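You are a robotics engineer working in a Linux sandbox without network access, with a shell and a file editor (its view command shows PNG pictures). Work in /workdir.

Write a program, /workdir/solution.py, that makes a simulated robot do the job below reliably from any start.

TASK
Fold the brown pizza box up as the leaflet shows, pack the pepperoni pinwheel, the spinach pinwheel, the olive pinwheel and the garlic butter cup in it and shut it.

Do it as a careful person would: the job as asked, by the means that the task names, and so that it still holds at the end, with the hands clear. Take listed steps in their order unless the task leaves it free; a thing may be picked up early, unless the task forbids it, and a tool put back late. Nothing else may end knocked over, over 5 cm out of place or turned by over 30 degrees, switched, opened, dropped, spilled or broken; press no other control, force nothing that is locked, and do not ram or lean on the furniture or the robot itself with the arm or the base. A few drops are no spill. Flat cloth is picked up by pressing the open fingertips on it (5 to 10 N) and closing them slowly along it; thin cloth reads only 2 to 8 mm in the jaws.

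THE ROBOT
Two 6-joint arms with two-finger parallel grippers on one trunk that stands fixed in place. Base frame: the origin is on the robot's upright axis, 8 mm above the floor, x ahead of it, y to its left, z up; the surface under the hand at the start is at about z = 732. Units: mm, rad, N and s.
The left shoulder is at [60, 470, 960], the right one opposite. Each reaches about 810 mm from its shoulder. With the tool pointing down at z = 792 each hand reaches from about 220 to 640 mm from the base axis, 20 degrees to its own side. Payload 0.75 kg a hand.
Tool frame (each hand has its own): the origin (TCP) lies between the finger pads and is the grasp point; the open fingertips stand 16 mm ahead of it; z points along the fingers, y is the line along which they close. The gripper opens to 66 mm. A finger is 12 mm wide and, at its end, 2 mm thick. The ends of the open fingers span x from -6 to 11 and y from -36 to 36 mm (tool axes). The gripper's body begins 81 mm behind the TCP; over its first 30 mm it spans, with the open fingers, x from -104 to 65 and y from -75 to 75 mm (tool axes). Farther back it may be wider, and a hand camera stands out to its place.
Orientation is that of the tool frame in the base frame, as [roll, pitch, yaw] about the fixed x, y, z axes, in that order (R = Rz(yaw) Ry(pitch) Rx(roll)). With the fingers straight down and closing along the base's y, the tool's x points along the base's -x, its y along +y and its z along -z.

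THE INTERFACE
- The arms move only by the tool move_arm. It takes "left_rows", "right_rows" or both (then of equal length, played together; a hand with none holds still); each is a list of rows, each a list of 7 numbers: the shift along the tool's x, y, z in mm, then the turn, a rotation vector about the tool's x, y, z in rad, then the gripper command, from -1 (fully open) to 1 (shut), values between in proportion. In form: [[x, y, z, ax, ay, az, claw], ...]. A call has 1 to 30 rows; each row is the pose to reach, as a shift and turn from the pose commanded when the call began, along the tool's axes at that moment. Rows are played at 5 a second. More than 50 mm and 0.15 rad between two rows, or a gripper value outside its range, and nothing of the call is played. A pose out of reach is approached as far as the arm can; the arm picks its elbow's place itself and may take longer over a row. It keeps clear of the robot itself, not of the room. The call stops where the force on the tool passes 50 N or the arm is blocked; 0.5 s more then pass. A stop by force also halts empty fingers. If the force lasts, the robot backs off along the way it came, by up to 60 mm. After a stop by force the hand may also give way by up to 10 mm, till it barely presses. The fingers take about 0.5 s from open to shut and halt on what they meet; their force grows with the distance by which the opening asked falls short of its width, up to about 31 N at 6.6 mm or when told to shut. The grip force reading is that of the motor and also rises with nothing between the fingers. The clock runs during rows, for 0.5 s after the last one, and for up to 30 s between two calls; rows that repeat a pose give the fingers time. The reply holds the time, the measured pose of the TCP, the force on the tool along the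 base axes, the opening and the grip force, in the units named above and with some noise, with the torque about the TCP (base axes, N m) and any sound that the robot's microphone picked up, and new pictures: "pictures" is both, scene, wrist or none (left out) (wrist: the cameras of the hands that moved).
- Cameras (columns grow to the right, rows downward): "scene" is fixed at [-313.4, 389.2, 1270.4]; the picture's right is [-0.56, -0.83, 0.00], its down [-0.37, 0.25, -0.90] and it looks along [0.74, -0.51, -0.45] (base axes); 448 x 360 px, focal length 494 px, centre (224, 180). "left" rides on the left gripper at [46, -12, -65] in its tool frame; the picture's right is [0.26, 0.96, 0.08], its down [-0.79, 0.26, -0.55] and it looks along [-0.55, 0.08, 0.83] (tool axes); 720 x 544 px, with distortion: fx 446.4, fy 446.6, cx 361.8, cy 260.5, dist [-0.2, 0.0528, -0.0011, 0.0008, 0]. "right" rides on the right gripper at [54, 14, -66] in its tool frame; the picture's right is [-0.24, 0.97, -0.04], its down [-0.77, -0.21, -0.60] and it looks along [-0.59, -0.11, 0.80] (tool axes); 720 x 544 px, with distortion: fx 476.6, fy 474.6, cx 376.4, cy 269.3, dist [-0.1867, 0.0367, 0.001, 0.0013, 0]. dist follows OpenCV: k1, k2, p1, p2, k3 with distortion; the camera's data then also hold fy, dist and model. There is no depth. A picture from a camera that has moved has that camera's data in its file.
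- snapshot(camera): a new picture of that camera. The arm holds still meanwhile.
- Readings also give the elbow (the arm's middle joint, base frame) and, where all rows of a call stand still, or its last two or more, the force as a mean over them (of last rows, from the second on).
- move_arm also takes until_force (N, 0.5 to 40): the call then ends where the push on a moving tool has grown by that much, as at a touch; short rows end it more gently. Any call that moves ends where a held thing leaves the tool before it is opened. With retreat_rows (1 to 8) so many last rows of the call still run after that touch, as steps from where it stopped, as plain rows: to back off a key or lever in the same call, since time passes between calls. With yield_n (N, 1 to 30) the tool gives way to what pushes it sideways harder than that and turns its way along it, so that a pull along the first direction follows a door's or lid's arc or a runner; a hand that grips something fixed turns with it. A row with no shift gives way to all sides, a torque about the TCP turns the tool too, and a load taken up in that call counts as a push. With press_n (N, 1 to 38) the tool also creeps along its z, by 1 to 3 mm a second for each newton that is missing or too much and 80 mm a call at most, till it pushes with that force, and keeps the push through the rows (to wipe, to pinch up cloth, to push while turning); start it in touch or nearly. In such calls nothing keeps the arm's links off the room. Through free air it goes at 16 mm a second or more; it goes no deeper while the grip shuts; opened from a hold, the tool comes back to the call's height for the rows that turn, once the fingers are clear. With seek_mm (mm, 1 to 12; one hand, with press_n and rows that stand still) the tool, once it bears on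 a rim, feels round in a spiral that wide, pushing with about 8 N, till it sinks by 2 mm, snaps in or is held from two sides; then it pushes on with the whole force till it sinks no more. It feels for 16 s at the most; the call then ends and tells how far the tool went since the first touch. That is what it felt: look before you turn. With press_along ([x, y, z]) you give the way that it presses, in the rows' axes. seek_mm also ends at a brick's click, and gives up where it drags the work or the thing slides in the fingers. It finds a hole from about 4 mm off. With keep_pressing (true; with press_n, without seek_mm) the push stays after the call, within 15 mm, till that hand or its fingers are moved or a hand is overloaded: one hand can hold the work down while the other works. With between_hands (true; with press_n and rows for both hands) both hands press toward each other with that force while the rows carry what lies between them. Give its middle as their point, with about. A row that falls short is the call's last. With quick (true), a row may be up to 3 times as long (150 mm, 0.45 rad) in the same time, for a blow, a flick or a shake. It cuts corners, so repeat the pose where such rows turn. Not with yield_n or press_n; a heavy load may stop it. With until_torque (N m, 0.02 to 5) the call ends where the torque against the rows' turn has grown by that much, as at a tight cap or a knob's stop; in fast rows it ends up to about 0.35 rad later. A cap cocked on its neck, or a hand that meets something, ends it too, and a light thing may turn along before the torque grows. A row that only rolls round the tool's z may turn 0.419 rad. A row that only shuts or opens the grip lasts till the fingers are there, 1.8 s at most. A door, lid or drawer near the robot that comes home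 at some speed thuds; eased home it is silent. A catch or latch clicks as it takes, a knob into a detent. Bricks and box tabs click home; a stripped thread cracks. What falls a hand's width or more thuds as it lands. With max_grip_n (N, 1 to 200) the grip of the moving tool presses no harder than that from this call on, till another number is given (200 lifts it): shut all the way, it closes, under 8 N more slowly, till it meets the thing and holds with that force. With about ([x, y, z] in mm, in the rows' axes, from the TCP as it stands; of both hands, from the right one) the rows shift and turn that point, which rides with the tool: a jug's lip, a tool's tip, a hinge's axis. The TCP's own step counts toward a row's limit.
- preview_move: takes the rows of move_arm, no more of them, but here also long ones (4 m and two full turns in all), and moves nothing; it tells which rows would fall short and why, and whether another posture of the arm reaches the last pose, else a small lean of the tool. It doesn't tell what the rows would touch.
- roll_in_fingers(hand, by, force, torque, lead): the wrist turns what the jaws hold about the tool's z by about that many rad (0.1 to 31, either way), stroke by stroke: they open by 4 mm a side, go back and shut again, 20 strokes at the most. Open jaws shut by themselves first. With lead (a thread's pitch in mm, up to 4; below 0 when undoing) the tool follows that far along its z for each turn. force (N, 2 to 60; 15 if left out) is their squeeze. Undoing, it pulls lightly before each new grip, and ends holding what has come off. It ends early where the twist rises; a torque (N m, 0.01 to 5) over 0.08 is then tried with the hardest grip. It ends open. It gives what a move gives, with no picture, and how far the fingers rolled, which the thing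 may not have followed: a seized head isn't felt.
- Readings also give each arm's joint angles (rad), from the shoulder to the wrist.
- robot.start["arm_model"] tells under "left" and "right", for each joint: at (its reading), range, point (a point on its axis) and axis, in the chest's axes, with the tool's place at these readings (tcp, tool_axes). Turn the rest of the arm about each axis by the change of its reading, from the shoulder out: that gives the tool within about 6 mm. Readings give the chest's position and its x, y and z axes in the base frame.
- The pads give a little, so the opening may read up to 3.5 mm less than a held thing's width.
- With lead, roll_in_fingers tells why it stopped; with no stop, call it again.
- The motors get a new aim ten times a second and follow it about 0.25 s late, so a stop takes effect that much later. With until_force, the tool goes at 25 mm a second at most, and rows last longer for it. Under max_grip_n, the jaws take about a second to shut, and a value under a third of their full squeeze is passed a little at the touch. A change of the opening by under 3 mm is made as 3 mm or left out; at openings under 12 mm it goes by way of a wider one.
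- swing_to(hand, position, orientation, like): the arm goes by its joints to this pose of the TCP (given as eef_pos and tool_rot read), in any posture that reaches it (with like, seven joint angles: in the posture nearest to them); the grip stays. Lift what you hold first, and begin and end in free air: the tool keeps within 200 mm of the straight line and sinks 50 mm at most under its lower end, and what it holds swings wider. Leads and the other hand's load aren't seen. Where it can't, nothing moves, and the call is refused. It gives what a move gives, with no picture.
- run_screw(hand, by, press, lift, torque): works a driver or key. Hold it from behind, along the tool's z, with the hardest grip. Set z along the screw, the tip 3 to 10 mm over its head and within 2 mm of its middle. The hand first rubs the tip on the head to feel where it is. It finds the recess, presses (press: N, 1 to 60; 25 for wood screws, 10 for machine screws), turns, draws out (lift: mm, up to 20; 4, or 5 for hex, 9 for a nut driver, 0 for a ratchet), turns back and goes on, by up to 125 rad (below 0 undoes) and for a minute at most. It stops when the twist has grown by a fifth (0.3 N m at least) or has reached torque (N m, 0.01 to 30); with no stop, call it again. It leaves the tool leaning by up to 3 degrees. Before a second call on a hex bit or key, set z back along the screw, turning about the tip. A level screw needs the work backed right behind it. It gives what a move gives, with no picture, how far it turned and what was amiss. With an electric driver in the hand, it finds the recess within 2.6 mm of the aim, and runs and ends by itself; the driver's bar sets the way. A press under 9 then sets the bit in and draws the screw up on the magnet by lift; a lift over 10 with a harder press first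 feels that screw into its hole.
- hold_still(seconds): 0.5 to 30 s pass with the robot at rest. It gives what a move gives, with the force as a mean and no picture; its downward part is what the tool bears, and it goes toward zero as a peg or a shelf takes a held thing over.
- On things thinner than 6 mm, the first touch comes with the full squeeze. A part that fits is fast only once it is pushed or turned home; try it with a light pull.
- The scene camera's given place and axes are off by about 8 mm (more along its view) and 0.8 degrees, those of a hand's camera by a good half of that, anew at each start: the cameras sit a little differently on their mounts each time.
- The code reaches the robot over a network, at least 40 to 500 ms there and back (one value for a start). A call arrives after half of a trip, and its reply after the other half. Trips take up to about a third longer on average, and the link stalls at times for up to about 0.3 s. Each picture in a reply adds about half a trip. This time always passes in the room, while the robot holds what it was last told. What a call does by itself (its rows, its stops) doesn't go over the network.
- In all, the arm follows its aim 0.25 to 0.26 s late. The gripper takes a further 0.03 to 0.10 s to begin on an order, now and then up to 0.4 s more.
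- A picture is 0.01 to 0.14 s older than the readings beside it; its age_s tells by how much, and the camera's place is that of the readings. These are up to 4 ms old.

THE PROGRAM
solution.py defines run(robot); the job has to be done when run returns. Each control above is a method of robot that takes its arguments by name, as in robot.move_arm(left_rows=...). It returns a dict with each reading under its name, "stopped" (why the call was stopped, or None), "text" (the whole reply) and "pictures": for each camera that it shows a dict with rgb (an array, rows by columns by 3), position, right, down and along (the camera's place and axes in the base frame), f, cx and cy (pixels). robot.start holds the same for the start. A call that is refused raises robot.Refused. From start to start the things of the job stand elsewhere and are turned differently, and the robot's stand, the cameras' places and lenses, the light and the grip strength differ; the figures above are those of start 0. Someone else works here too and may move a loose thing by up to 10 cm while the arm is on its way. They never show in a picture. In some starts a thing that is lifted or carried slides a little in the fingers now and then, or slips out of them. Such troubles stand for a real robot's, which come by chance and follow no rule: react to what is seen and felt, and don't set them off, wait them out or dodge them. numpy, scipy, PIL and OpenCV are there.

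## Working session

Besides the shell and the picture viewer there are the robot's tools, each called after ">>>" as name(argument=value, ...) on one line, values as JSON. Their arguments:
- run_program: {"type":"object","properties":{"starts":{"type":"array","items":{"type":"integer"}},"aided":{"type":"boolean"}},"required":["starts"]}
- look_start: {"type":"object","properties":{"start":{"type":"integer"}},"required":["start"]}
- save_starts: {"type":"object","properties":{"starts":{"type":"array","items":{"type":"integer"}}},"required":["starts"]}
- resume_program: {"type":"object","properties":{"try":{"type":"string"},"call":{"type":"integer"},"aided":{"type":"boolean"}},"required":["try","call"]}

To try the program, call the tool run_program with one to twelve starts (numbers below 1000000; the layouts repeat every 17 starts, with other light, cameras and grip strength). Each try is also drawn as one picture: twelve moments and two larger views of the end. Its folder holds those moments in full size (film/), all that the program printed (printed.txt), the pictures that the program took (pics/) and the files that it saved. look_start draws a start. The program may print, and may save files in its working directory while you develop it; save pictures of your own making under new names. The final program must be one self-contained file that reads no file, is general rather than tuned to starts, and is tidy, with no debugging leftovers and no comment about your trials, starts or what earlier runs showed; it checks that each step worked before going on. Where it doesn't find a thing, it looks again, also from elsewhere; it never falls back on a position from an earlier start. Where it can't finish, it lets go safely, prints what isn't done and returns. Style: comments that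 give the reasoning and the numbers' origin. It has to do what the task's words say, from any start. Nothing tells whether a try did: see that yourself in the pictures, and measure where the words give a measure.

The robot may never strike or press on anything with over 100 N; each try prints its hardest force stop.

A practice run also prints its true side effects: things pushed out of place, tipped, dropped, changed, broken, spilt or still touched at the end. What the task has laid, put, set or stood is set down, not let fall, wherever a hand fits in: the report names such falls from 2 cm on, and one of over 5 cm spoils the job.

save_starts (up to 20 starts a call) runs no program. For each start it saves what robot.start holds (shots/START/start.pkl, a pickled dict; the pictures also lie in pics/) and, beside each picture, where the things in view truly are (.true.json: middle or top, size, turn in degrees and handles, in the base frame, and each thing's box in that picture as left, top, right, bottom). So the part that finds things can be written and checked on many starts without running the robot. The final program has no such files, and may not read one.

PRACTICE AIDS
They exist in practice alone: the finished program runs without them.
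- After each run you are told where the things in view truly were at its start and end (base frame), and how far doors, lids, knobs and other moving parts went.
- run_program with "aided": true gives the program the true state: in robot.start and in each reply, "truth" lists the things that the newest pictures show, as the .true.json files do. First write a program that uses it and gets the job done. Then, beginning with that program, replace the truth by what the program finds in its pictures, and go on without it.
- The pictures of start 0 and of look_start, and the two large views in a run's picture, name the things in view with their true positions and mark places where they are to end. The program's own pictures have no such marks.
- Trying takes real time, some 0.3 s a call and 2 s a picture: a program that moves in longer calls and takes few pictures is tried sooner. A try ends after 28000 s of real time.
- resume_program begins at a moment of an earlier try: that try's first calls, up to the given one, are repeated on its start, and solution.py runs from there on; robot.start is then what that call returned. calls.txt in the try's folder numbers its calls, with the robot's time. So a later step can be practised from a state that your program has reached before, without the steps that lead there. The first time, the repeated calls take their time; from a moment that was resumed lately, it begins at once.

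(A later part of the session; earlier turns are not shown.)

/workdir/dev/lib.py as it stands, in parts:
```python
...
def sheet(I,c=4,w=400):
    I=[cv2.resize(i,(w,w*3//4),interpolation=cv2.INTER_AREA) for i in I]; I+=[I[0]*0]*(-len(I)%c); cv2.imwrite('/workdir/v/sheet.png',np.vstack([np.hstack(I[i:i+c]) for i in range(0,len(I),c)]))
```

>>> run_program(starts=[220,221,222,223,224,225,226,227])

```text
start 220: the program ran to its end; ended at 2103 s after 679 calls; force stops 0; side effects: none; picture: runs/094_start220/film.png
truly, at the start (base frame, mm): brown pizza box middle [320.0, -168.0, 750.0], turned -178.0 degrees; pepperoni pinwheel middle [511.0, 148.0, 759.0], turned -9.0 degrees; brown pizza box inside top [320.0, -170.0, 751.0], turned -178.0 degrees; spinach pinwheel middle [319.0, 66.0, 759.0], turned -29.0 degrees; olive pinwheel middle [441.0, 13.0, 759.0], turned -143.0 degrees; garlic butter cup middle [423.0, 157.0, 759.0], turned 50.0 degrees; brown pizza box left side middle [437.0, -164.0, 750.0], turned to 0.0 degrees (shut 90.0, open 0.0); brown pizza box back wall middle [325.0, -290.0, 750.0], turned to -0.0 degrees (shut 90.0, open 0.0); brown pizza box left back ear middle [442.0, -285.0, 750.0], turned to 0.0 degrees (shut 90.0, open 0.0); brown pizza box front wall middle [316.0, -46.0, 750.0], turned to -0.0 degrees (shut 90.0, open 0.0); brown pizza box left front ear middle [433.0, -41.0, 750.0], turned to -0.0 degrees (shut 90.0, open 0.0); brown pizza box wall top middle [315.0, -17.0, 750.0], turned to -0.0 degrees (shut 90.0, open 0.0); pizza box leaflet middle [616.0, -278.0, 881.0], turned -95.0 degrees; brown pizza box inner wall middle [314.0, 12.0, 750.0], turned to 0.0 degrees (shut 90.0, open 0.0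); brown pizza box lid middle [329.0, -407.0, 750.0], turned to 0.0 degrees (shut 90.0, open 0.0); brown pizza box left lid wing middle [436.0, -407.0, 750.0], turned to 0.0 degrees (shut 90.0, open 0.0)
truly, at the end (base frame, mm): brown pizza box middle [379.0, 67.0, 750.0], turned 180.0 degrees; brown pizza box wall top middle [379.0, 160.0, 801.0], turned to 92.0 degrees (shut 90.0, open 0.0); brown pizza box front wall middle [379.0, 164.0, 776.0], turned to 89.5 degrees (shut 90.0, open 0.0); brown pizza box inner wall middle [379.0, 157.0, 776.0], turned to 87.2 degrees (shut 90.0, open 0.0); brown pizza box lid flap middle [379.0, 153.0, 773.0], turned to 87.2 degrees (shut 90.0, open 0.0); brown pizza box lid middle [379.0, 61.0, 798.0], turned to 92.9 degrees (shut 90.0, open 0.0); pizza box leaflet middle [632.0, -275.0, 881.0], turned -93.0 degrees; brown pizza box right side middle [287.0, 67.0, 776.0], turned to 89.6 degrees (shut 90.0, open 0.0); brown pizza box right lid wing middle [292.0, 64.0, 777.0], turned to 90.4 degrees (shut 90.0, open 0.0); brown pizza box left lid wing middle [466.0, 64.0, 777.0], turned to 89.6 degrees (shut 90.0, open 0.0); brown pizza box left side middle [470.0, 67.0, 776.0], turned to 89.5 degrees (shut 90.0, open 0.0); brown pizza box back wall middle [378.0, -30.0, 776.0], turned to 89.2 degrees (shut 90.0, open 0.0)
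truly, parts that move: brown pizza box left side turns from 90 (shut) to 0 (open) degrees: 0 at the start, 0 to 146.2 on the way, 89.5 at the end; brown pizza box back wall turns from 90 (shut) to 0 (open) degrees: -0 at the start, -0.1 to 90.6 on the way, 89.2 at the end; brown pizza box left back ear turns from 90 (shut) to 0 (open) degrees: 0 at the start, -27.6 to 156.7 on the way, 90.8 at the end; brown pizza box front wall turns from 90 (shut) to 0 (open) degrees: -0 at the start, -0 to 90.6 on the way, 89.5 at the end; brown pizza box left front ear turns from 90 (shut) to 0 (open) degrees: -0 at the start, -27.7 to 145.9 on the way, 89.6 at the end; brown pizza box wall top turns from 90 (shut) to 0 (open) degrees: -0 at the start, -0.2 to 97.6 on the way, 92 at the end; brown pizza box inner wall turns from 90 (shut) to 0 (open) degrees: 0 at the start, -0.1 to 109.8 on the way, 87.2 at the end; brown pizza box lid turns from 90 (shut) to 0 (open) degrees: 0 at the start, -0.1 to 92.9 on the way, 92.9 at the end
The box is folded, packed and shut.

start 221: the program ran to its end; ended at 1889 s after 715 calls; force stops 0; side effects: none; picture: runs/094_start221/film.png
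truly, at the start (base frame, mm): brown pizza box middle [339.0, -142.0, 733.0], turned 172.0 degrees; pepperoni pinwheel middle [563.0, 156.0, 742.0], turned 90.0 degrees; brown pizza box inside top [338.0, -144.0, 735.0], turned 172.0 degrees; garlic butter cup middle [390.0, 123.0, 743.0], turned -80.0 degrees; brown pizza box inner wall middle [364.0, 36.0, 733.0], turned to 0.0 degrees (shut 90.0, open 0.0); brown pizza box right side middle [223.0, -125.0, 733.0], turned to 0.0 degrees (shut 90.0, open 0.0); brown pizza box back wall middle [321.0, -263.0, 733.0], turned to -0.0 degrees (shut 90.0, open 0.0); brown pizza box wall top middle [360.0, 8.0, 733.0], turned to -0.0 degrees (shut 90.0, open 0.0); brown pizza box front wall middle [356.0, -21.0, 733.0], turned to -0.0 degrees (shut 90.0, open 0.0); brown pizza box left side middle [455.0, -158.0, 733.0], turned to 0.0 degrees (shut 90.0, open 0.0); brown pizza box right back ear middle [206.0, -246.0, 733.0], turned to 0.0 degrees (shut 90.0, open 0.0); brown pizza box right front ear middle [240.0, -4.0, 733.0], turned to -0.0 degrees (shut 90.0, open 0.0); brown pizza box left back ear middle [437.0, -279.0, 733.0], turned to 0.0 degrees (shut 90.0, open 0.0); brown pizza box left front ear middle [472.0, -37.0, 733.0], turned to -0.0 degrees (shut 90.0, open 0.0); brown pizza box lid middle [305.0, -379.0, 733.0], turned to 0.0 degrees (shut 90.0, open 0.0); brown pizza box right lid wing middle [198.0, -367.0, 733.0], turned to 0.0 degrees (shut 90.0, open 0.0)
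truly, at the end (base frame, mm): brown pizza box middle [385.0, 66.0, 733.0], turned -180.0 degrees; brown pizza box wall top middle [384.0, 160.0, 784.0], turned to 93.5 degrees (shut 90.0, open 0.0); brown pizza box front wall middle [384.0, 163.0, 759.0], turned to 89.5 degrees (shut 90.0, open 0.0); brown pizza box inner wall middle [384.0, 156.0, 759.0], turned to 85.7 degrees (shut 90.0, open 0.0); brown pizza box lid flap middle [384.0, 151.0, 762.0], turned to 86.9 degrees (shut 90.0, open 0.0); brown pizza box lid middle [385.0, 59.0, 784.0], turned to 92.8 degrees (shut 90.0, open 0.0); brown pizza box right lid wing middle [298.0, 62.0, 764.0], turned to 89.8 degrees (shut 90.0, open 0.0); brown pizza box right side middle [293.0, 65.0, 759.0], turned to 89.6 degrees (shut 90.0, open 0.0); brown pizza box left lid wing middle [472.0, 63.0, 764.0], turned to 90.4 degrees (shut 90.0, open 0.0); brown pizza box left side middle [477.0, 67.0, 759.0], turned to 89.6 degrees (shut 90.0, open 0.0); brown pizza box back wall middle [386.0, -32.0, 759.0], turned to 87.5 degrees (shut 90.0, open 0.0)
truly, parts that move: brown pizza box inner wall turns from 90 (shut) to 0 (open) degrees: 0 at the start, -0.1 to 109.1 on the way, 85.7 at the end; brown pizza box right side turns from 90 (shut) to 0 (open) degrees: 0 at the start, 0 to 143.6 on the way, 89.6 at the end; brown pizza box back wall turns from 90 (shut) to 0 (open) degrees: -0 at the start, -0.1 to 90.6 on the way, 87.5 at the end; brown pizza box wall top turns from 90 (shut) to 0 (open) degrees: -0 at the start, -0.1 to 97.2 on the way, 93.5 at the end; brown pizza box front wall turns from 90 (shut) to 0 (open) degrees: -0 at the start, -0 to 91.1 on the way, 89.5 at the end; brown pizza box left side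 turns from 90 (shut) to 0 (open) degrees: 0 at the start, 0 to 142.5 on the way, 89.6 at the end; brown pizza box right back ear turns from 90 (shut) to 0 (open) degrees: 0 at the start, -20.7 to 156.6 on the way, 89.4 at the end; brown pizza box right front ear turns from 90 (shut) to 0 (open) degrees: -0 at the start, -20.8 to 147.9 on the way, 89.6 at the end
The box is folded, packed and shut.

start 222: the program ran to its end; ended at 2047 s after 787 calls; force stops 0; side effects: none; picture: runs/094_start222/film.png
truly, at the start (base frame, mm): brown pizza box middle [345.0, -270.0, 751.0], turned 179.0 degrees; pepperoni pinwheel middle [613.0, -96.0, 760.0], turned 67.0 degrees; brown pizza box inside top [345.0, -272.0, 753.0], turned 179.0 degrees; spinach pinwheel middle [459.0, 129.0, 760.0], turned -42.0 degrees; olive pinwheel middle [411.0, -7.0, 760.0], turned -5.0 degrees; garlic butter cup middle [283.0, -8.0, 760.0], turned 86.0 degrees; brown pizza box left side middle [462.0, -273.0, 751.0], turned to 0.0 degrees (shut 90.0, open 0.0); brown pizza box front wall middle [347.0, -148.0, 751.0], turned to -0.0 degrees (shut 90.0, open 0.0); brown pizza box wall top middle [348.0, -119.0, 751.0], turned to -0.0 degrees (shut 90.0, open 0.0); brown pizza box left front ear middle [464.0, -150.0, 751.0], turned to -0.0 degrees (shut 90.0, open 0.0); brown pizza box inner wall middle [348.0, -91.0, 751.0], turned to 0.0 degrees (shut 90.0, open 0.0); brown pizza box back wall middle [342.0, -392.0, 751.0], turned to -0.0 degrees (shut 90.0, open 0.0); brown pizza box right side middle [228.0, -268.0, 751.0], turned to 0.0 degrees (shut 90.0, open 0.0); brown pizza box left back ear middle [459.0, -394.0, 751.0], turned to 0.0 degrees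 (shut 90.0, open 0.0); brown pizza box right front ear middle [230.0, -145.0, 751.0], turned to -0.0 degrees (shut 90.0, open 0.0); brown pizza box lid middle [340.0, -509.0, 751.0], turned to 0.0 degrees (shut 90.0, open 0.0)
truly, at the end (base frame, mm): brown pizza box middle [382.0, 67.0, 751.0], turned 180.0 degrees; pepperoni pinwheel middle [350.0, 92.0, 763.0], turned 100.0 degrees; brown pizza box wall top middle [382.0, 161.0, 802.0], turned to 93.5 degrees (shut 90.0, open 0.0); brown pizza box front wall middle [382.0, 164.0, 777.0], turned to 89.5 degrees (shut 90.0, open 0.0); brown pizza box lid flap middle [382.0, 152.0, 787.0], turned to 88.5 degrees (shut 90.0, open 0.0); brown pizza box inner wall middle [382.0, 157.0, 777.0], turned to 85.7 degrees (shut 90.0, open 0.0); brown pizza box lid middle [382.0, 60.0, 805.0], turned to 90.8 degrees (shut 90.0, open 0.0); brown pizza box right lid wing middle [298.0, 64.0, 785.0], turned to 97.6 degrees (shut 90.0, open 0.0); brown pizza box right side middle [290.0, 68.0, 777.0], turned to 89.6 degrees (shut 90.0, open 0.0); brown pizza box left side middle [474.0, 67.0, 777.0], turned to 89.6 degrees (shut 90.0, open 0.0); brown pizza box back wall middle [382.0, -30.0, 777.0], turned to 87.4 degrees (shut 90.0, open 0.0); pizza box leaflet middle [716.0, -359.0, 883.0], turned -92.0 degrees
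truly, parts that move: brown pizza box left side turns from 90 (shut) to 0 (open) degrees: 0 at the start, 0 to 142.6 on the way, 89.6 at the end; brown pizza box front wall turns from 90 (shut) to 0 (open) degrees: -0 at the start, -0 to 93 on the way, 89.5 at the end; brown pizza box wall top turns from 90 (shut) to 0 (open) degrees: -0 at the start, -0.1 to 97.4 on the way, 93.5 at the end; brown pizza box left front ear turns from 90 (shut) to 0 (open) degrees: -0 at the start, -17.9 to 146.7 on the way, 89.6 at the end; brown pizza box inner wall turns from 90 (shut) to 0 (open) degrees: 0 at the start, -0.1 to 109.3 on the way, 85.7 at the end; brown pizza box back wall turns from 90 (shut) to 0 (open) degrees: -0 at the start, -0 to 90.5 on the way, 87.4 at the end; brown pizza box right side turns from 90 (shut) to 0 (open) degrees: 0 at the start, 0 to 142.6 on the way, 89.6 at the end; brown pizza box left back ear turns from 90 (shut) to 0 (open) degrees: 0 at the start, -17.8 to 157.6 on the way, 90 at the end
The box is folded, packed and shut.

start 223: the program ran to its end; ended at 1877 s after 722 calls; force stops 0; side effects: none; picture: runs/094_start223/film.png
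truly, at the start (base frame, mm): brown pizza box middle [401.0, -199.0, 733.0], turned -171.0 degrees; pepperoni pinwheel middle [393.0, 88.0, 742.0], turned 67.0 degrees; brown pizza box inside top [401.0, -201.0, 735.0], turned -171.0 degrees; spinach pinwheel middle [531.0, 28.0, 742.0], turned -34.0 degrees; olive pinwheel middle [521.0, 147.0, 742.0], turned -123.0 degrees; garlic butter cup middle [300.0, 163.0, 742.0], turned -142.0 degrees; brown pizza box right side middle [285.0, -217.0, 733.0], turned to 0.0 degrees (shut 90.0, open 0.0); brown pizza box front wall middle [382.0, -78.0, 733.0], turned to -0.0 degrees (shut 90.0, open 0.0); brown pizza box wall top middle [377.0, -50.0, 733.0], turned to -0.0 degrees (shut 90.0, open 0.0); brown pizza box back wall middle [420.0, -320.0, 733.0], turned to -0.0 degrees (shut 90.0, open 0.0); brown pizza box left side middle [517.0, -180.0, 733.0], turned to 0.0 degrees (shut 90.0, open 0.0); brown pizza box inner wall middle [373.0, -22.0, 733.0], turned to 0.0 degrees (shut 90.0, open 0.0); brown pizza box right back ear middle [305.0, -338.0, 733.0], turned to 0.0 degrees (shut 90.0, open 0.0); brown pizza box left front ear middle [497.0, -59.0, 733.0], turned to -0.0 degrees (shut 90.0, open 0.0); brown pizza box left back ear middle [536.0, -301.0, 733.0], turned to 0.0 degrees (shut 90.0, open 0.0); brown pizza box lid middle [439.0, -435.0, 733.0], turned to 0.0 degrees (shut 90.0, open 0.0)
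truly, at the end (base frame, mm): brown pizza box middle [384.0, 63.0, 733.0], turned -180.0 degrees; brown pizza box wall top middle [384.0, 157.0, 784.0], turned to 93.6 degrees (shut 90.0, open 0.0); brown pizza box front wall middle [384.0, 160.0, 759.0], turned to 89.5 degrees (shut 90.0, open 0.0); brown pizza box lid flap middle [384.0, 148.0, 768.0], turned to 88.5 degrees (shut 90.0, open 0.0); brown pizza box inner wall middle [384.0, 153.0, 759.0], turned to 85.5 degrees (shut 90.0, open 0.0); brown pizza box lid middle [384.0, 56.0, 787.0], turned to 90.9 degrees (shut 90.0, open 0.0); brown pizza box right lid wing middle [297.0, 60.0, 767.0], turned to 88.9 degrees (shut 90.0, open 0.0); brown pizza box right side middle [293.0, 63.0, 759.0], turned to 89.7 degrees (shut 90.0, open 0.0); brown pizza box left lid wing middle [470.0, 60.0, 767.0], turned to 94.4 degrees (shut 90.0, open 0.0); brown pizza box left side middle [476.0, 63.0, 759.0], turned to 89.7 degrees (shut 90.0, open 0.0); brown pizza box back wall middle [384.0, -34.0, 759.0], turned to 87.5 degrees (shut 90.0, open 0.0); pizza box leaflet middle [749.0, -165.0, 864.0], turned -85.0 degrees
truly, parts that move: brown pizza box right side turns from 90 (shut) to 0 (open) degrees: 0 at the start, 0 to 144.4 on the way, 89.7 at the end; brown pizza box front wall turns from 90 (shut) to 0 (open) degrees: -0 at the start, -0 to 90.8 on the way, 89.5 at the end; brown pizza box wall top turns from 90 (shut) to 0 (open) degrees: -0 at the start, -0 to 97 on the way, 93.6 at the end; brown pizza box back wall turns from 90 (shut) to 0 (open) degrees: -0 at the start, -0.1 to 90.7 on the way, 87.5 at the end; brown pizza box left side turns from 90 (shut) to 0 (open) degrees: 0 at the start,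 0 to 142.6 on the way, 89.7 at the end; brown pizza box inner wall turns from 90 (shut) to 0 (open) degrees: 0 at the start, 0 to 109.9 on the way, 85.5 at the end; brown pizza box right back ear turns from 90 (shut) to 0 (open) degrees: 0 at the start, -22.9 to 162.5 on the way, 90.4 at the end; brown pizza box left front ear turns from 90 (shut) to 0 (open) degrees: -0 at the start, -17.9 to 146.9 on the way, 89.6 at the end
The box is folded, packed and shut.

start 224: the program ran to its end; ended at 2007 s after 772 calls; force stops 0; side effects: none; picture: runs/094_start224/film.png
truly, at the start (base frame, mm): brown pizza box middle [360.0, -194.0, 741.0], turned 173.0 degrees; pepperoni pinwheel middle [554.0, -16.0, 750.0], turned 12.0 degrees; brown pizza box inside top [360.0, -196.0, 743.0], turned 173.0 degrees; spinach pinwheel middle [535.0, 82.0, 750.0], turned -54.0 degrees; olive pinwheel middle [447.0, 56.0, 750.0], turned -76.0 degrees; garlic butter cup middle [286.0, 87.0, 751.0], turned -168.0 degrees; brown pizza box inner wall middle [383.0, -16.0, 741.0], turned to 0.0 degrees (shut 90.0, open 0.0); brown pizza box front wall middle [376.0, -73.0, 741.0], turned to -0.0 degrees (shut 90.0, open 0.0); brown pizza box right side middle [244.0, -179.0, 741.0], turned to 0.0 degrees (shut 90.0, open 0.0); brown pizza box wall top middle [379.0, -44.0, 741.0], turned to -0.0 degrees (shut 90.0, open 0.0); brown pizza box right front ear middle [260.0, -58.0, 741.0], turned to -0.0 degrees (shut 90.0, open 0.0); brown pizza box left side middle [476.0, -209.0, 741.0], turned to 0.0 degrees (shut 90.0, open 0.0); brown pizza box back wall middle [345.0, -316.0, 741.0], turned to -0.0 degrees (shut 90.0, open 0.0); brown pizza box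 left front ear middle [492.0, -87.0, 741.0], turned to -0.0 degrees (shut 90.0, open 0.0); brown pizza box right back ear middle [229.0, -300.0, 741.0], turned to 0.0 degrees (shut 90.0, open 0.0); brown pizza box left back ear middle [461.0, -330.0, 741.0], turned to 0.0 degrees (shut 90.0, open 0.0)
truly, at the end (base frame, mm): brown pizza box middle [389.0, 68.0, 741.0], turned -179.0 degrees; brown pizza box wall top middle [387.0, 161.0, 792.0], turned to 92.2 degrees (shut 90.0, open 0.0); brown pizza box front wall middle [387.0, 164.0, 767.0], turned to 89.5 degrees (shut 90.0, open 0.0); brown pizza box lid flap middle [388.0, 153.0, 774.0], turned to 88.2 degrees (shut 90.0, open 0.0); brown pizza box inner wall middle [388.0, 157.0, 767.0], turned to 87.0 degrees (shut 90.0, open 0.0); brown pizza box lid middle [389.0, 61.0, 794.0], turned to 91.4 degrees (shut 90.0, open 0.0); brown pizza box right lid wing middle [302.0, 63.0, 774.0], turned to 89.5 degrees (shut 90.0, open 0.0); brown pizza box right side middle [297.0, 66.0, 767.0], turned to 89.6 degrees (shut 90.0, open 0.0); brown pizza box left lid wing middle [475.0, 66.0, 774.0], turned to 93.4 degrees (shut 90.0, open 0.0); brown pizza box left side middle [481.0, 69.0, 767.0], turned to 89.5 degrees (shut 90.0, open 0.0); brown pizza box back wall middle [391.0, -30.0, 767.0], turned to 87.7 degrees (shut 90.0, open 0.0); pizza box leaflet middle [699.0, -293.0, 872.0], turned -100.0 degrees
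truly, parts that move: brown pizza box inner wall turns from 90 (shut) to 0 (open) degrees: 0 at the start, -0.1 to 111.7 on the way, 87 at the end; brown pizza box front wall turns from 90 (shut) to 0 (open) degrees: -0 at the start, -0.1 to 91.8 on the way, 89.5 at the end; brown pizza box right side turns from 90 (shut) to 0 (open) degrees: 0 at the start, 0 to 142.8 on the way, 89.6 at the end; brown pizza box wall top turns from 90 (shut) to 0 (open) degrees: -0 at the start, -0.1 to 97.5 on the way, 92.2 at the end; brown pizza box right front ear turns from 90 (shut) to 0 (open) degrees: -0 at the start, -18.8 to 146.9 on the way, 89.6 at the end; brown pizza box left side turns from 90 (shut) to 0 (open) degrees: 0 at the start, 0 to 139.5 on the way, 89.5 at the end; brown pizza box back wall turns from 90 (shut) to 0 (open) degrees: -0 at the start, -0 to 90.6 on the way, 87.7 at the end; brown pizza box left front ear turns from 90 (shut) to 0 (open) degrees: -0 at the start, -10.2 to 148.5 on the way, 89.6 at the end
The box is folded, packed and shut.

start 225: the program ran to its end; ended at 2036 s after 761 calls; force stops 0; side effects: none; picture: runs/094_start225/film.png
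truly, at the start (base frame, mm): brown pizza box middle [421.0, -136.0, 745.0], turned -170.0 degrees; pepperoni pinwheel middle [293.0, 83.0, 753.0], turned 144.0 degrees; brown pizza box inside top [421.0, -138.0, 747.0], turned -170.0 degrees; spinach pinwheel middle [373.0, 191.0, 753.0], turned 77.0 degrees; olive pinwheel middle [643.0, 177.0, 753.0], turned -59.0 degrees; garlic butter cup middle [454.0, 172.0, 754.0], turned -47.0 degrees; brown pizza box right side middle [306.0, -156.0, 745.0], turned to 0.0 degrees (shut 90.0, open 0.0); brown pizza box right front ear middle [285.0, -35.0, 745.0], turned to -0.0 degrees (shut 90.0, open 0.0); brown pizza box front wall middle [401.0, -16.0, 745.0], turned to -0.0 degrees (shut 90.0, open 0.0); brown pizza box wall top middle [396.0, 13.0, 745.0], turned to -0.0 degrees (shut 90.0, open 0.0); brown pizza box right back ear middle [326.0, -276.0, 745.0], turned to 0.0 degrees (shut 90.0, open 0.0); brown pizza box inner wall middle [391.0, 41.0, 745.0], turned to 0.0 degrees (shut 90.0, open 0.0); brown pizza box back wall middle [442.0, -257.0, 745.0], turned to -0.0 degrees (shut 90.0, open 0.0); brown pizza box left side middle [537.0, -117.0, 745.0], turned to 0.0 degrees (shut 90.0, open 0.0); brown pizza box left front ear middle [516.0, 4.0, 745.0], turned to -0.0 degrees (shut 90.0, open 0.0); brown pizza box left back ear middle [557.0, -237.0, 745.0], turned to 0.0 degrees (shut 90.0, open 0.0)
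truly, at the end (base frame, mm): brown pizza box middle [387.0, 69.0, 745.0], turned -179.0 degrees; brown pizza box wall top middle [385.0, 162.0, 796.0], turned to 93.6 degrees (shut 90.0, open 0.0); brown pizza box front wall middle [385.0, 166.0, 771.0], turned to 89.5 degrees (shut 90.0, open 0.0); brown pizza box inner wall middle [385.0, 158.0, 771.0], turned to 85.6 degrees (shut 90.0, open 0.0); brown pizza box lid flap middle [385.0, 154.0, 775.0], turned to 87.4 degrees (shut 90.0, open 0.0); brown pizza box lid middle [387.0, 62.0, 796.0], turned to 92.3 degrees (shut 90.0, open 0.0); brown pizza box right lid wing middle [299.0, 64.0, 776.0], turned to 87.9 degrees (shut 90.0, open 0.0); brown pizza box right side middle [295.0, 67.0, 771.0], turned to 89.6 degrees (shut 90.0, open 0.0); brown pizza box left lid wing middle [473.0, 67.0, 776.0], turned to 93.3 degrees (shut 90.0, open 0.0); brown pizza box left side middle [479.0, 70.0, 771.0], turned to 89.6 degrees (shut 90.0, open 0.0); brown pizza box back wall middle [389.0, -29.0, 771.0], turned to 87.6 degrees (shut 90.0, open 0.0); pizza box leaflet middle [705.0, -113.0, 876.0], turned -81.0 degrees
truly, parts that move: brown pizza box right side turns from 90 (shut) to 0 (open) degrees: 0 at the start, 0 to 146.1 on the way, 89.6 at the end; brown pizza box right front ear turns from 90 (shut) to 0 (open) degrees: -0 at the start, -27.9 to 149.7 on the way, 89.6 at the end; brown pizza box front wall turns from 90 (shut) to 0 (open) degrees: -0 at the start, -0 to 90.6 on the way, 89.5 at the end; brown pizza box wall top turns from 90 (shut) to 0 (open) degrees: -0 at the start, -0.1 to 98 on the way, 93.6 at the end; brown pizza box right back ear turns from 90 (shut) to 0 (open) degrees: 0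 at the start, -27.8 to 159.2 on the way, 90.2 at the end; brown pizza box inner wall turns from 90 (shut) to 0 (open) degrees: 0 at the start, -0.1 to 108.7 on the way, 85.6 at the end; brown pizza box back wall turns from 90 (shut) to 0 (open) degrees: -0 at the start, -0 to 90.6 on the way, 87.6 at the end; brown pizza box left side turns from 90 (shut) to 0 (open) degrees: 0 at the start, 0 to 146.9 on the way, 89.6 at the end
The box is folded, packed and shut.

start 226: the program ran to its end; ended at 2146 s after 834 calls; force stops 1, the hardest at 50 N; side effects: pinwheel broken; picture: runs/094_start226/film.png
truly, at the start (base frame, mm): brown pizza box middle [326.0, -90.0, 751.0], turned -173.0 degrees; pepperoni pinwheel middle [278.0, 136.0, 760.0], turned 138.0 degrees; brown pizza box inside top [326.0, -92.0, 753.0], turned -173.0 degrees; spinach pinwheel middle [554.0, 134.0, 760.0], turned -94.0 degrees; olive pinwheel middle [535.0, -58.0, 760.0], turned 17.0 degrees; garlic butter cup middle [529.0, 31.0, 760.0], turned -4.0 degrees; brown pizza box inner wall middle [306.0, 88.0, 751.0], turned to 0.0 degrees (shut 90.0, open 0.0); brown pizza box back wall middle [340.0, -212.0, 751.0], turned to -0.0 degrees (shut 90.0, open 0.0); brown pizza box wall top middle [309.0, 60.0, 751.0], turned to -0.0 degrees (shut 90.0, open 0.0); brown pizza box front wall middle [312.0, 31.0, 751.0], turned to -0.0 degrees (shut 90.0, open 0.0); brown pizza box right side middle [210.0, -104.0, 751.0], turned to -0.0 degrees (shut 90.0, open 0.0); brown pizza box right back ear middle [224.0, -225.0, 751.0], turned to 0.0 degrees (shut 90.0, open 0.0); brown pizza box left side middle [442.0, -77.0, 751.0], turned to 0.0 degrees (shut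 90.0, open 0.0); brown pizza box left back ear middle [456.0, -198.0, 751.0], turned to 0.0 degrees (shut 90.0, open 0.0); brown pizza box left front ear middle [428.0, 45.0, 751.0], turned to -0.0 degrees (shut 90.0, open 0.0); brown pizza box right front ear middle [196.0, 18.0, 751.0], turned to -0.0 degrees (shut 90.0, open 0.0)
truly, at the end (base frame, mm): brown pizza box middle [386.0, 68.0, 751.0], turned 180.0 degrees; brown pizza box wall top middle [386.0, 161.0, 802.0], turned to 93.4 degrees (shut 90.0, open 0.0); brown pizza box front wall middle [386.0, 164.0, 777.0], turned to 89.5 degrees (shut 90.0, open 0.0); brown pizza box inner wall middle [386.0, 157.0, 777.0], turned to 85.8 degrees (shut 90.0, open 0.0); brown pizza box lid flap middle [386.0, 153.0, 777.0], turned to 85.9 degrees (shut 90.0, open 0.0); brown pizza box lid middle [386.0, 60.0, 800.0], turned to 93.8 degrees (shut 90.0, open 0.0); brown pizza box right side middle [295.0, 68.0, 777.0], turned to 91.2 degrees (shut 90.0, open 0.0); brown pizza box right lid wing middle [300.0, 64.0, 780.0], turned to 92.3 degrees (shut 90.0, open 0.0); brown pizza box left side middle [477.0, 67.0, 777.0], turned to 89.6 degrees (shut 90.0, open 0.0); brown pizza box left lid wing middle [472.0, 63.0, 780.0], turned to 91.7 degrees (shut 90.0, open 0.0); brown pizza box back wall middle [386.0, -30.0, 777.0], turned to 87.6 degrees (shut 90.0, open 0.0)
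truly, parts that move: brown pizza box inner wall turns from 90 (shut) to 0 (open) degrees: 0 at the start, 0 to 109.4 on the way, 85.8 at the end; brown pizza box back wall turns from 90 (shut) to 0 (open) degrees: -0 at the start, -0.1 to 90.5 on the way, 87.6 at the end; brown pizza box wall top turns from 90 (shut) to 0 (open) degrees: -0 at the start, -0.1 to 97.5 on the way, 93.4 at the end; brown pizza box front wall turns from 90 (shut) to 0 (open) degrees: -0 at the start, -0 to 90.7 on the way, 89.5 at the end; brown pizza box right side turns from 90 (shut) to 0 (open) degrees: -0 at the start, -0 to 155 on the way, 91.2 at the end; brown pizza box right back ear turns from 90 (shut) to 0 (open) degrees: 0 at the start, -59.6 to 162.9 on the way, 90.1 at the end; brown pizza box left side turns from 90 (shut) to 0 (open) degrees: 0 at the start, 0 to 143.8 on the way, 89.6 at the end; brown pizza box left back ear turns from 90 (shut) to 0 (open) degrees: 0 at the start, -21.2 to 158.4 on the way, 89.7 at the end
The box is folded, packed and shut.

start 227: the program ran to its end; ended at 1898 s after 720 calls; force stops 0; side effects: none; picture: runs/094_start227/film.png
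truly, at the start (base frame, mm): brown pizza box middle [312.0, -145.0, 750.0], turned 176.0 degrees; pepperoni pinwheel middle [297.0, 173.0, 758.0], turned 30.0 degrees; brown pizza box inside top [312.0, -147.0, 752.0], turned 176.0 degrees; spinach pinwheel middle [305.0, 87.0, 758.0], turned 81.0 degrees; olive pinwheel middle [530.0, 86.0, 758.0], turned -23.0 degrees; garlic butter cup middle [427.0, 187.0, 760.0], turned 34.0 degrees; brown pizza box front wall middle [320.0, -23.0, 750.0], turned to -0.0 degrees (shut 90.0, open 0.0); brown pizza box wall top middle [322.0, 5.0, 750.0], turned to -0.0 degrees (shut 90.0, open 0.0); brown pizza box left side middle [429.0, -153.0, 750.0], turned to 0.0 degrees (shut 90.0, open 0.0); brown pizza box left front ear middle [437.0, -31.0, 750.0], turned to -0.0 degrees (shut 90.0, open 0.0); brown pizza box inner wall middle [324.0, 34.0, 750.0], turned to 0.0 degrees (shut 90.0, open 0.0); brown pizza box right side middle [195.0, -138.0, 750.0], turned to 0.0 degrees (shut 90.0, open 0.0); brown pizza box right front ear middle [203.0, -15.0, 750.0], turned to -0.0 degrees (shut 90.0, open 0.0); brown pizza box back wall middle [304.0, -267.0, 750.0], turned to -0.0 degrees (shut 90.0, open 0.0); brown pizza box left back ear middle [421.0, -275.0, 750.0], turned to 0.0 degrees (shut 90.0, open 0.0); brown pizza box right back ear middle [187.0, -259.0, 750.0], turned to 0.0 degrees (shut 90.0, open 0.0)
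truly, at the end (base frame, mm): brown pizza box middle [385.0, 66.0, 750.0], turned -180.0 degrees; brown pizza box wall top middle [384.0, 160.0, 801.0], turned to 91.5 degrees (shut 90.0, open 0.0); brown pizza box front wall middle [384.0, 163.0, 776.0], turned to 89.4 degrees (shut 90.0, open 0.0); brown pizza box inner wall middle [384.0, 156.0, 776.0], turned to 87.7 degrees (shut 90.0, open 0.0); brown pizza box lid flap middle [384.0, 152.0, 780.0], turned to 87.3 degrees (shut 90.0, open 0.0); brown pizza box lid middle [385.0, 59.0, 801.0], turned to 92.4 degrees (shut 90.0, open 0.0); brown pizza box right lid wing middle [297.0, 62.0, 781.0], turned to 87.9 degrees (shut 90.0, open 0.0); brown pizza box right side middle [293.0, 66.0, 776.0], turned to 89.6 degrees (shut 90.0, open 0.0); brown pizza box left lid wing middle [472.0, 63.0, 781.0], turned to 87.9 degrees (shut 90.0, open 0.0); brown pizza box left side middle [476.0, 67.0, 776.0], turned to 89.5 degrees (shut 90.0, open 0.0); pizza box leaflet middle [661.0, -239.0, 882.0], turned -102.0 degrees; brown pizza box back wall middle [385.0, -31.0, 776.0], turned to 87.8 degrees (shut 90.0, open 0.0)
truly, parts that move: brown pizza box front wall turns from 90 (shut) to 0 (open) degrees: -0 at the start, -0 to 90.9 on the way, 89.4 at the end; brown pizza box wall top turns from 90 (shut) to 0 (open) degrees: -0 at the start, -0.1 to 97.3 on the way, 91.5 at the end; brown pizza box left side turns from 90 (shut) to 0 (open) degrees: 0 at the start, 0 to 143.5 on the way, 89.5 at the end; brown pizza box left front ear turns from 90 (shut) to 0 (open) degrees: -0 at the start, -20.4 to 147.8 on the way, 89.6 at the end; brown pizza box inner wall turns from 90 (shut) to 0 (open) degrees: 0 at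 the start, -0.1 to 110.3 on the way, 87.7 at the end; brown pizza box right side turns from 90 (shut) to 0 (open) degrees: 0 at the start, 0 to 144 on the way, 89.6 at the end; brown pizza box right front ear turns from 90 (shut) to 0 (open) degrees: -0 at the start, -21.8 to 147.1 on the way, 89.6 at the end; brown pizza box back wall turns from 90 (shut) to 0 (open) degrees: -0 at the start, -0 to 90.6 on the way, 87.8 at the end
The box is folded, packed and shut.
```

View /workdir/runs/094_start226/film.png

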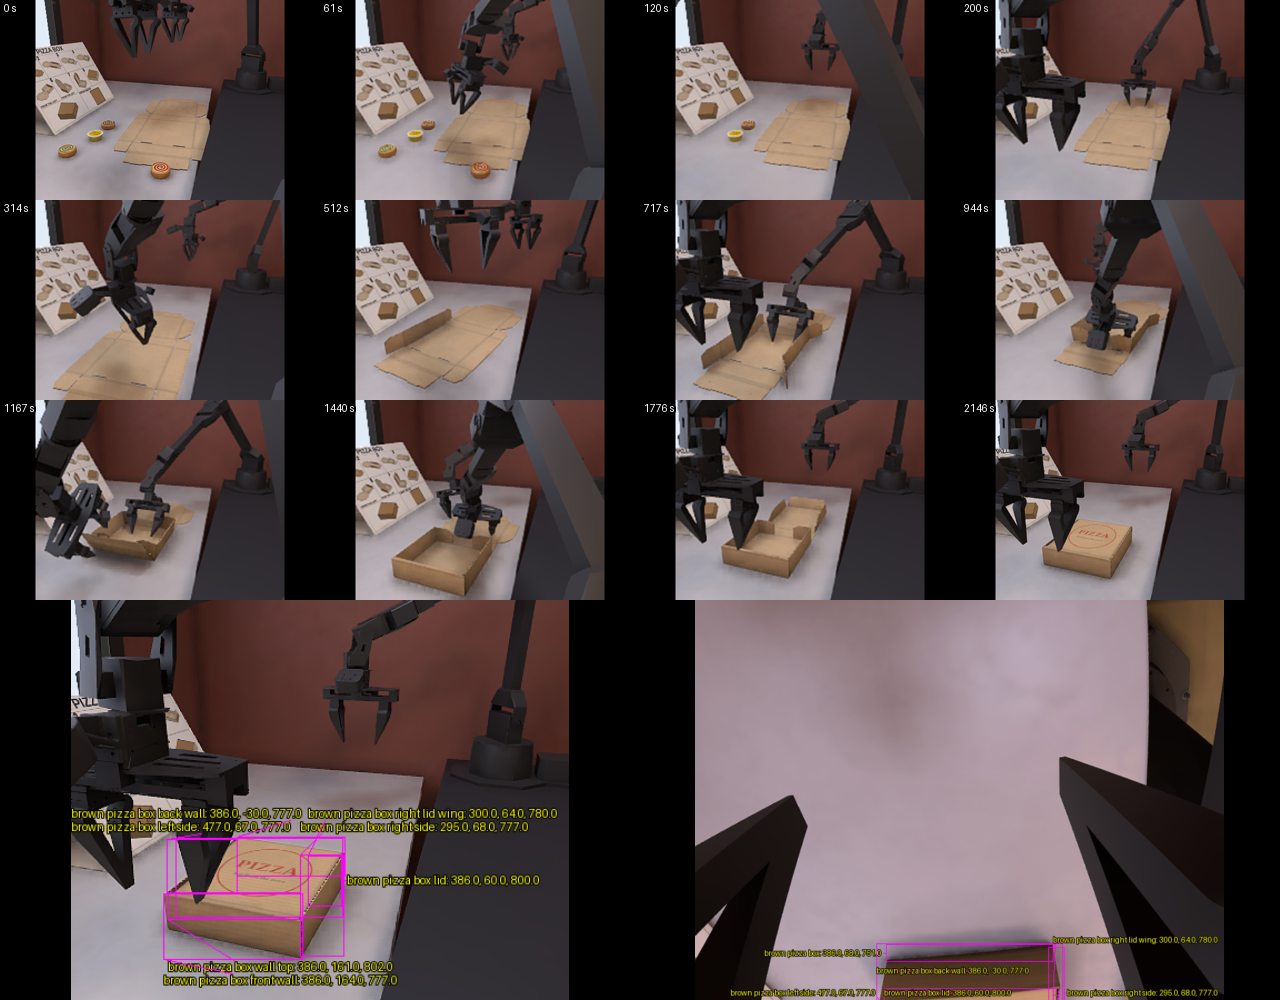

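```bash
cd /workdir; ls runs/094_start226/pics | wc -l; sed -n 1,135p runs/094_start226/calls.txt | cut -c1-150
```

```text
352
1 0.9 s swing_to
2 1.7 s swing_to
3 5.9 s move_arm
4 12.5 s move_arm
5 14.5 s move_arm
6 14.6 s snapshot
7 18.2 s move_arm
8 18.3 s snapshot
9 22.3 s move_arm
10 22.4 s snapshot
11 26.2 s move_arm
12 26.3 s snapshot
13 30.5 s move_arm
14 30.5 s snapshot
15 35.0 s move_arm
16 35.1 s snapshot
17 40.0 s move_arm
18 46.1 s move_arm
19 46.2 s snapshot
20 49.9 s move_arm
21 49.9 s snapshot
22 54.0 s move_arm
23 54.0 s snapshot
24 57.3 s move_arm
25 57.4 s snapshot
26 61.2 s move_arm
27 61.3 s snapshot
28 65.1 s move_arm
29 65.2 s snapshot
30 73.7 s move_arm
31 80.1 s move_arm
32 80.2 s snapshot
33 83.3 s move_arm
34 86.6 s move_arm
35 88.0 s move_arm
36 91.3 s move_arm
37 92.7 s move_arm
38 95.1 s move_arm
39 96.3 s move_arm
40 97.8 s move_arm
41 97.9 s snapshot
42 99.7 s move_arm
43 102.8 s move_arm
44 102.9 s snapshot
45 104.7 s move_arm
46 109.9 s move_arm
47 110.0 s snapshot
48 113.1 s move_arm
49 116.1 s move_arm
50 117.8 s move_arm
51 120.1 s move_arm
52 121.5 s move_arm
53 123.7 s move_arm
54 124.9 s move_arm
55 126.4 s move_arm
56 126.5 s snapshot
57 128.8 s move_arm
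58 135.4 s move_arm
59 137.2 s move_arm
60 137.2 s snapshot
61 140.6 s move_arm
62 143.6 s move_arm
63 145.0 s move_arm
64 148.8 s move_arm
65 150.2 s move_arm
66 152.8 s move_arm
67 153.9 s move_arm
68 155.7 s move_arm
69 155.8 s snapshot
70 158.0 s move_arm
71 164.2 s move_arm
72 164.2 s snapshot
73 167.7 s move_arm
74 170.8 s move_arm
75 172.4 s move_arm
76 176.0 s move_arm
77 177.4 s move_arm
78 179.6 s move_arm
79 180.8 s move_arm
80 182.5 s move_arm
81 182.7 s snapshot
82 188.3 s move_arm
83 194.9 s move_arm
84 196.9 s move_arm
85 197.0 s snapshot
86 200.1 s move_arm
87 203.9 s move_arm
88 210.7 s move_arm
89 212.8 s move_arm
90 218.0 s move_arm
91 218.1 s snapshot
92 221.7 s move_arm
93 221.8 s snapshot
94 227.5 s move_arm
95 232.1 s move_arm
96 236.5 s move_arm
97 236.6 s snapshot
98 236.7 s snapshot
99 240.0 s move_arm
100 243.2 s move_arm
101 249.1 s move_arm
102 254.0 s move_arm
103 259.2 s move_arm
104 259.3 s snapshot
105 262.9 s move_arm
106 263.0 s snapshot
107 268.6 s move_arm
108 273.7 s move_arm
109 280.2 s move_arm
110 281.0 s move_arm
111 281.1 s snapshot
112 285.1 s move_arm
113 285.2 s snapshot
114 288.9 s move_arm
115 289.0 s snapshot
116 291.6 s move_arm
117 291.7 s snapshot
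118 295.7 s move_arm
119 295.8 s snapshot
120 298.8 s move_arm
121 298.9 s snapshot
122 304.2 s move_arm
123 310.4 s move_arm
124 310.4 s snapshot
125 314.1 s move_arm
126 314.1 s snapshot
127 318.2 s move_arm
128 318.2 s snapshot
129 321.9 s move_arm
130 321.9 s snapshot
131 325.8 s move_arm
132 325.9 s snapshot
133 329.9 s move_arm
134 330.0 s snapshot
135 344.5 s move_arm
```

```bash
cd /workdir && sed -n 735,834p runs/094_start226/calls.txt | awk '{printf "%s:%s:%s ", $1,$2,substr($4,1,1); if (NF>4) print $0}'; echo; grep -n "stop" runs/094_start226/calls.txt; ls runs/094_start226/pics | grep png | tr '\n' ' '; cat dev/exp.py; cat mk
```

```text
735:1862.4:m 736:1871.0:h 737:1875.1:m 738:1878.3:m 739:1878.4:s 740:1882.8:m 741:1886.3:m 742:1888.4:m 743:1894.6:m 744:1894.7:s 745:1897.8:m 746:1900.8:m 747:1902.2:m 748:1904.0:m 749:1905.4:m 750:1907.6:m 751:1909.8:m 752:1912.1:m 753:1914.1:m 754:1915.7:m 755:1915.8:s 756:1918.1:m 757:1922.1:m 758:1922.2:s 759:1925.3:m 760:1931.5:m 761:1934.7:m 762:1936.7:m 763:1938.3:m 764:1938.4:s 765:1940.7:m 766:1940.8:s 767:1943.0:m 768:1945.2:m 769:1947.8:m 770:1947.8:s 771:1951.0:m 772:1953.9:m 773:1955.3:m 774:1957.0:m 775:1958.4:m 776:1960.8:m 777:1963.2:m 778:1965.5:m 779:1967.5:m 780:1969.1:m 781:1969.1:s 782:1971.4:m 783:1975.4:m 784:1975.5:s 785:1978.6:m 786:1981.6:m 787:1983.0:m 788:1984.8:m 789:1986.1:m 790:1987.7:m 791:1989.9:m 792:1992.3:m 793:1994.2:m 794:1995.8:m 795:1995.9:s 796:1998.3:m 797:2002.5:m 798:2002.6:s 799:2005.7:m 800:2008.9:m 801:2010.3:m 802:2012.9:m 803:2014.2:m 804:2016.0:m 805:2018.2:m 806:2020.6:m 807:2022.6:m 808:2024.2:m 809:2024.2:s 810:2027.3:m 811:2027.3:s 812:2031.4:m 813:2031.5:s 814:2037.2:m 815:2042.4:m 816:2042.5:s 817:2049.4:m 818:2051.4:m 819:2057.8:m 820:2064.4:m 821:2069.4:m 822:2074.2:m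 823:2079.1:m 824:2081.4:m 825:2084.2:m 826:2099.8:h 827:2104.2:m 828:2109.2:m 829:2129.7:h 830:2134.9:m 831:2135.0:s 832:2138.6:m 833:2138.7:s 834:2146.4:m 
000_left.png 000_right.png 000_scene.png 008_right.png 011_right.png 013_right.png 016_right.png 018_right.png 021_right.png 025_left.png 027_left.png 030_left.png 032_left.png 035_left.png 037_left.png 042_left.png 054_left.png 057_left.png 061_left.png 072_left.png 078_left.png 089_left.png 093_left.png 103_left.png 108_right.png 116_left.png 118_right.png 124_left.png 125_right.png 132_left.png 135_right.png 141_right.png 143_right.png 145_right.png 147_right.png 150_right.png 152_right.png 155_left.png 158_left.png 160_left.png 162_left.png 164_left.png 166_left.png 170_left.png 174_right.png 178_left.png 187_left.png 189_left.png 198_left.png 217_left.png 219_left.png 223_left.png 224_right.png 232_left.png 235_right.png 237_left.png 241_right.png 243_left.png 246_right.png 251_left.png 260_left.png 262_left.png 271_left.png 288_left.png 290_left.png 308_left.png 310_left.png 315_left.png 316_right.png 322_left.png 324_right.png 327_left.png 331_right.png 333_left.png 335_right.png 352_left.png 353_left.png 356_right.png 368_left.png 370_right.png 374_left.png 375_right.png 382_left.png 384_right.png 386_left.png 390_right.png 392_left.png 395_right.png 411_left.png 416_left.png 417_right.png 423_left.png 425_right.png 427_right.png 430_left.png 446_right.png 449_left.png 450_right.png 457_left.png 459_right.png 461_right.png 464_left.png 479_right.png 483_left.png 484_right.png 490_left.png 492_right.png 494_left.png 498_right.png 500_left.png 503_right.png 508_left.png 519_left.png 531_left.png 559_left.png 560_right.png 567_left.png 569_right.png 571_right.png 574_left.png 577_right.png 589_right.png 595_right.png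 598_left.png 602_right.png 611_right.png 629_right.png 631_right.png 635_left.png 636_right.png 642_left.png 644_right.png 647_right.png 650_left.png 654_right.png 662_right.png 664_right.png 672_right.png 691_right.png 693_right.png 710_right.png 712_right.png 715_left.png 716_right.png 722_left.png 724_right.png 726_right.png 730_left.png 733_right.png 741_right.png 758_right.png 760_right.png 764_left.png 765_right.png 772_left.png 774_right.png 776_right.png 779_left.png 791_right.png 803_right.png 808_left.png 819_left.png 822_left.png 828_left.png 830_left.png 834_left.png 845_left.png 849_left.png 860_left.png 863_left.png 874_left.png 876_left.png 878_right.png 881_left.png 897_left.png 899_right.png def gsetup(j):
    j.food=j.search_food(lambda f:len(f)>=4)[:4]
    T={k:apply(j.E,t['centre']) for k,t in j.spy.T.items() if 'pinw' in k or 'cup' in k}
    names=[min(T,key=lambda k:norm(T[k]-f)) for f in j.food]
    return sorted(range(4),key=lambda i:('cup' not in names[i],names[i])),names
def goto(j,i,a):
    g=j.grasps(a,i)[0]; j.find_piece(a,i,g); g=j.grasps(a,i)[0]; j.find_piece(a,i,g); g=j.grasps(a,i)[0]
    j.play(j.over(a,g,height=64).line(shift(25*Z)@g,60).line(g,40)); return g
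def rd(j,t0=None):
    r=j.spy.last; return (f"{r['clock']-t0:.1f}s:" if t0 else '')+f"{r['left_finger_gap']:.1f}/{r['left_grasp_force']:.1f}"+('!' if r['stopped'] else '')
def raw(j,ops,dx=0,**k):
    o=j.spy.r.move_arm(left_rows=[[dx,0,0,0,0,0,float(1-2*op/OPEN)] for op in ops],**k); j.spy.last=o; j.spy.n+=1; return o
def still(j,s=.5):
    o=j.spy.r.hold_still(seconds=s); j.spy.last=o; j.spy.n+=1; return o
def ga(j):
    order,names=gsetup(j); a=j.left
    for i,mgs in zip(order[1:],((200,),(9,),(2,))):
        goto(j,i,a)
        for mg in mgs:
            for W in (np.arange(52,47,-1.) if 'cup' in names[i] else np.arange(50.5,43.4,-.5)):
                t=j.spy.last['clock']; raw(j,[W],max_grip_n=mg); o=[rd(j,t)]
                for k in range(5): still(j); o.append(rd(j))
                raw(j,[OPEN,OPEN]); print('G',names[i][:5],mg,W,*o); j.rig._set_commands()
        j.play(Way(a).by(70*Z))
def gb(j):
    order,names=gsetup(j); a=j.left
    o=j.spy.r.snapshot(camera='left'); print('G keys',list(o),o['text'][:300])
    o=j.spy.r.preview_move(left_rows=[[0,0,0,0,0,0,-1]]); print('G keys',list(o),o['text'][:300])
    for i,(mg,start) in zip(order[1:],RECIPES):
        goto(j,i,a)
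        for n in range(5):
            if start<OPEN: raw(j,[start,start],max_grip_n=200)
            t=j.spy.last['clock']; o=[rd(j)]; raw(j,[0],max_grip_n=mg); o.append(rd(j,t))
            for k in range(7): still(j); o.append(rd(j))
            raw(j,[OPEN,OPEN]); print('G',names[i][:5],mg,start,*o); j.rig._set_commands()
        j.play(Way(a).by(70*Z))
RECIPES=[(5,66),(3.5,66),(2,55.5)]
def gc(j):
    order,names=gsetup(j); a=j.left; R=iter(RECIPES)
    for i in order[1:]:
        g=goto(j,i,a)
        for yaw in (0,90):
            if yaw:
                j.play(Way(a).by(50*Z)); g=hinge(j.food[i],Z,yaw)@g
                g=frame(turn(unit(g[:3,2]),0)@g[:3,:3],g[:3,3])
                g0=hinge(j.food[i],Z,-yaw)@g; p=apply(g0,(3,0,6)); ax=pointing(-Z,g[:3,0]); g=frame(ax,p-ax@vec(3,0,6))
                if not a.reaches(shift(50*Z)@g): print('G skip'); next(R); continue
                j.play(j.over(a,g,height=64).line(shift(25*Z)@g,60).line(g,40))
            mg,start=next(R); o=[]
            for n in range(5):
                if start<OPEN: raw(j,[start,start],max_grip_n=200)
                raw(j,[0],max_grip_n=mg); o.append(rd(j)); still(j,2.5); o[-1]+='>'+rd(j)
                raw(j,[OPEN,OPEN]); j.rig._set_commands()
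            print('G',names[i][:5],yaw,mg,start,*o)
        j.play(Way(a).by(70*Z))
RECIPES=[(6,66),(7.5,66),(5,66),(4.3,66),(5,66),(6,66)]
def gd(j):
    order,names=gsetup(j)
    for i,mg in zip(order[1:],MGS):
        try:
            a=j.left if j.grasps(j.left,i) else j.right; g=goto(j,i,a); o=[]
            def r(): return f"{a.gap:.1f}/{j.rig.reply[a.name+'_grasp_force']:.1f}"
            for n in range(5):
                j.rig.play(Way(a).stay(1,opening=0).stay(4),max_grip_n=mg); s=r(); F=[]
                for w in (30*Z,40*Y,-40*Y,None):
                    j.rig.play(Way(a).line(g,45) if w is None else Way(a).by(w,45).stay(2)); F.append(j.rig.reply[a.name+'_grasp_force'])
                o.append(s+f'>{a.gap:.1f}/{np.median(F):.1f}')
                j.rig.play(Way(a).stay(1,opening=OPEN).stay(10))
            print('G',names[i][:5],j.spy.T[names[i]]['size'][0],mg,*o)
            j.play(Way(a).by(70*Z))
        except Exception as e: print('G fail',names[i],repr(e)); Station.let_go(j)
MGS=(2,5,6)
#!/usr/bin/env python3
"""./mk step,from-to,... [run_prefix after_step] [-n] : builds the dev solution.py (optionally for resume_program); -n = no retries"""
import sys,glob,pickle,base64,ast,os,re
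os.chdir('/workdir'); nr='-n' in sys.argv; A=[a for a in sys.argv if a!='-n']
src=''.join(open(f).read() for f in sorted(glob.glob('src/*.py'))+['dev/dbg.py','dev/dev.py','dev/exp.py'])
K=re.search(r"KEYS='(.*?)'",src)[1].split(); steps=[]
for a in A[1].split(','): steps+=K if a=='all' else K[K.index(a.split('-')[0]):K.index(a.split('-')[1])+1] if '-' in a else [a]
base,state=0,None
if len(A)>2:
    state=[]
    for r,k in zip(A[2::2],A[3::2]):
        d=glob.glob('runs/'+r.replace('_','*'))[0]; b,st=pickle.load(open(f'{d}/after_{k}.pkl','rb')); print('resume',d,b)
        t=float(re.search(r' (\d+)s\] DONE '+k+r'\b',open(d+'/printed.txt').read())[1]); state.append((t,b,k,base64.b64encode(pickle.dumps(st))))
src+=f"\nBASE={base}\nSTATE={state!r}\nSTEPS={steps}\nNORETRY={nr}\n"
ast.parse(src); open('solution.py','w').write(src)
```

```bash
cd /workdir && cat > sheet <<'E'
#!/usr/bin/env python3
"""./sheet run cols w name... : contact sheet of a run's own pictures -> v/sheet.png"""
import sys,glob,cv2,numpy as np
d=glob.glob('/workdir/runs/'+sys.argv[1].replace('_','*'))[0]; cols,w=int(sys.argv[2]),int(sys.argv[3]); ims=[]
for n in sys.argv[4:]:
    f=sorted(glob.glob(f'{d}/pics/{int(n):03d}_*.png'))[0]; im=cv2.imread(f); im=cv2.resize(im,(w,w*544//720),interpolation=cv2.INTER_AREA)
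    cv2.putText(im,f.split('/')[-1][:-4],(3,14),0,.5,(0,255,255),1); ims.append(im)
while len(ims)%cols: ims.append(0*ims[0])
cv2.imwrite('/workdir/v/sheet.png',np.vstack([np.hstack(ims[i:i+cols]) for i in range(0,len(ims),cols)]))
E
chmod +x sheet; ./sheet 094_226 3 420 808 819 822 828 830 834 845 849 860 863 874 881
```

```text
(no output)
```

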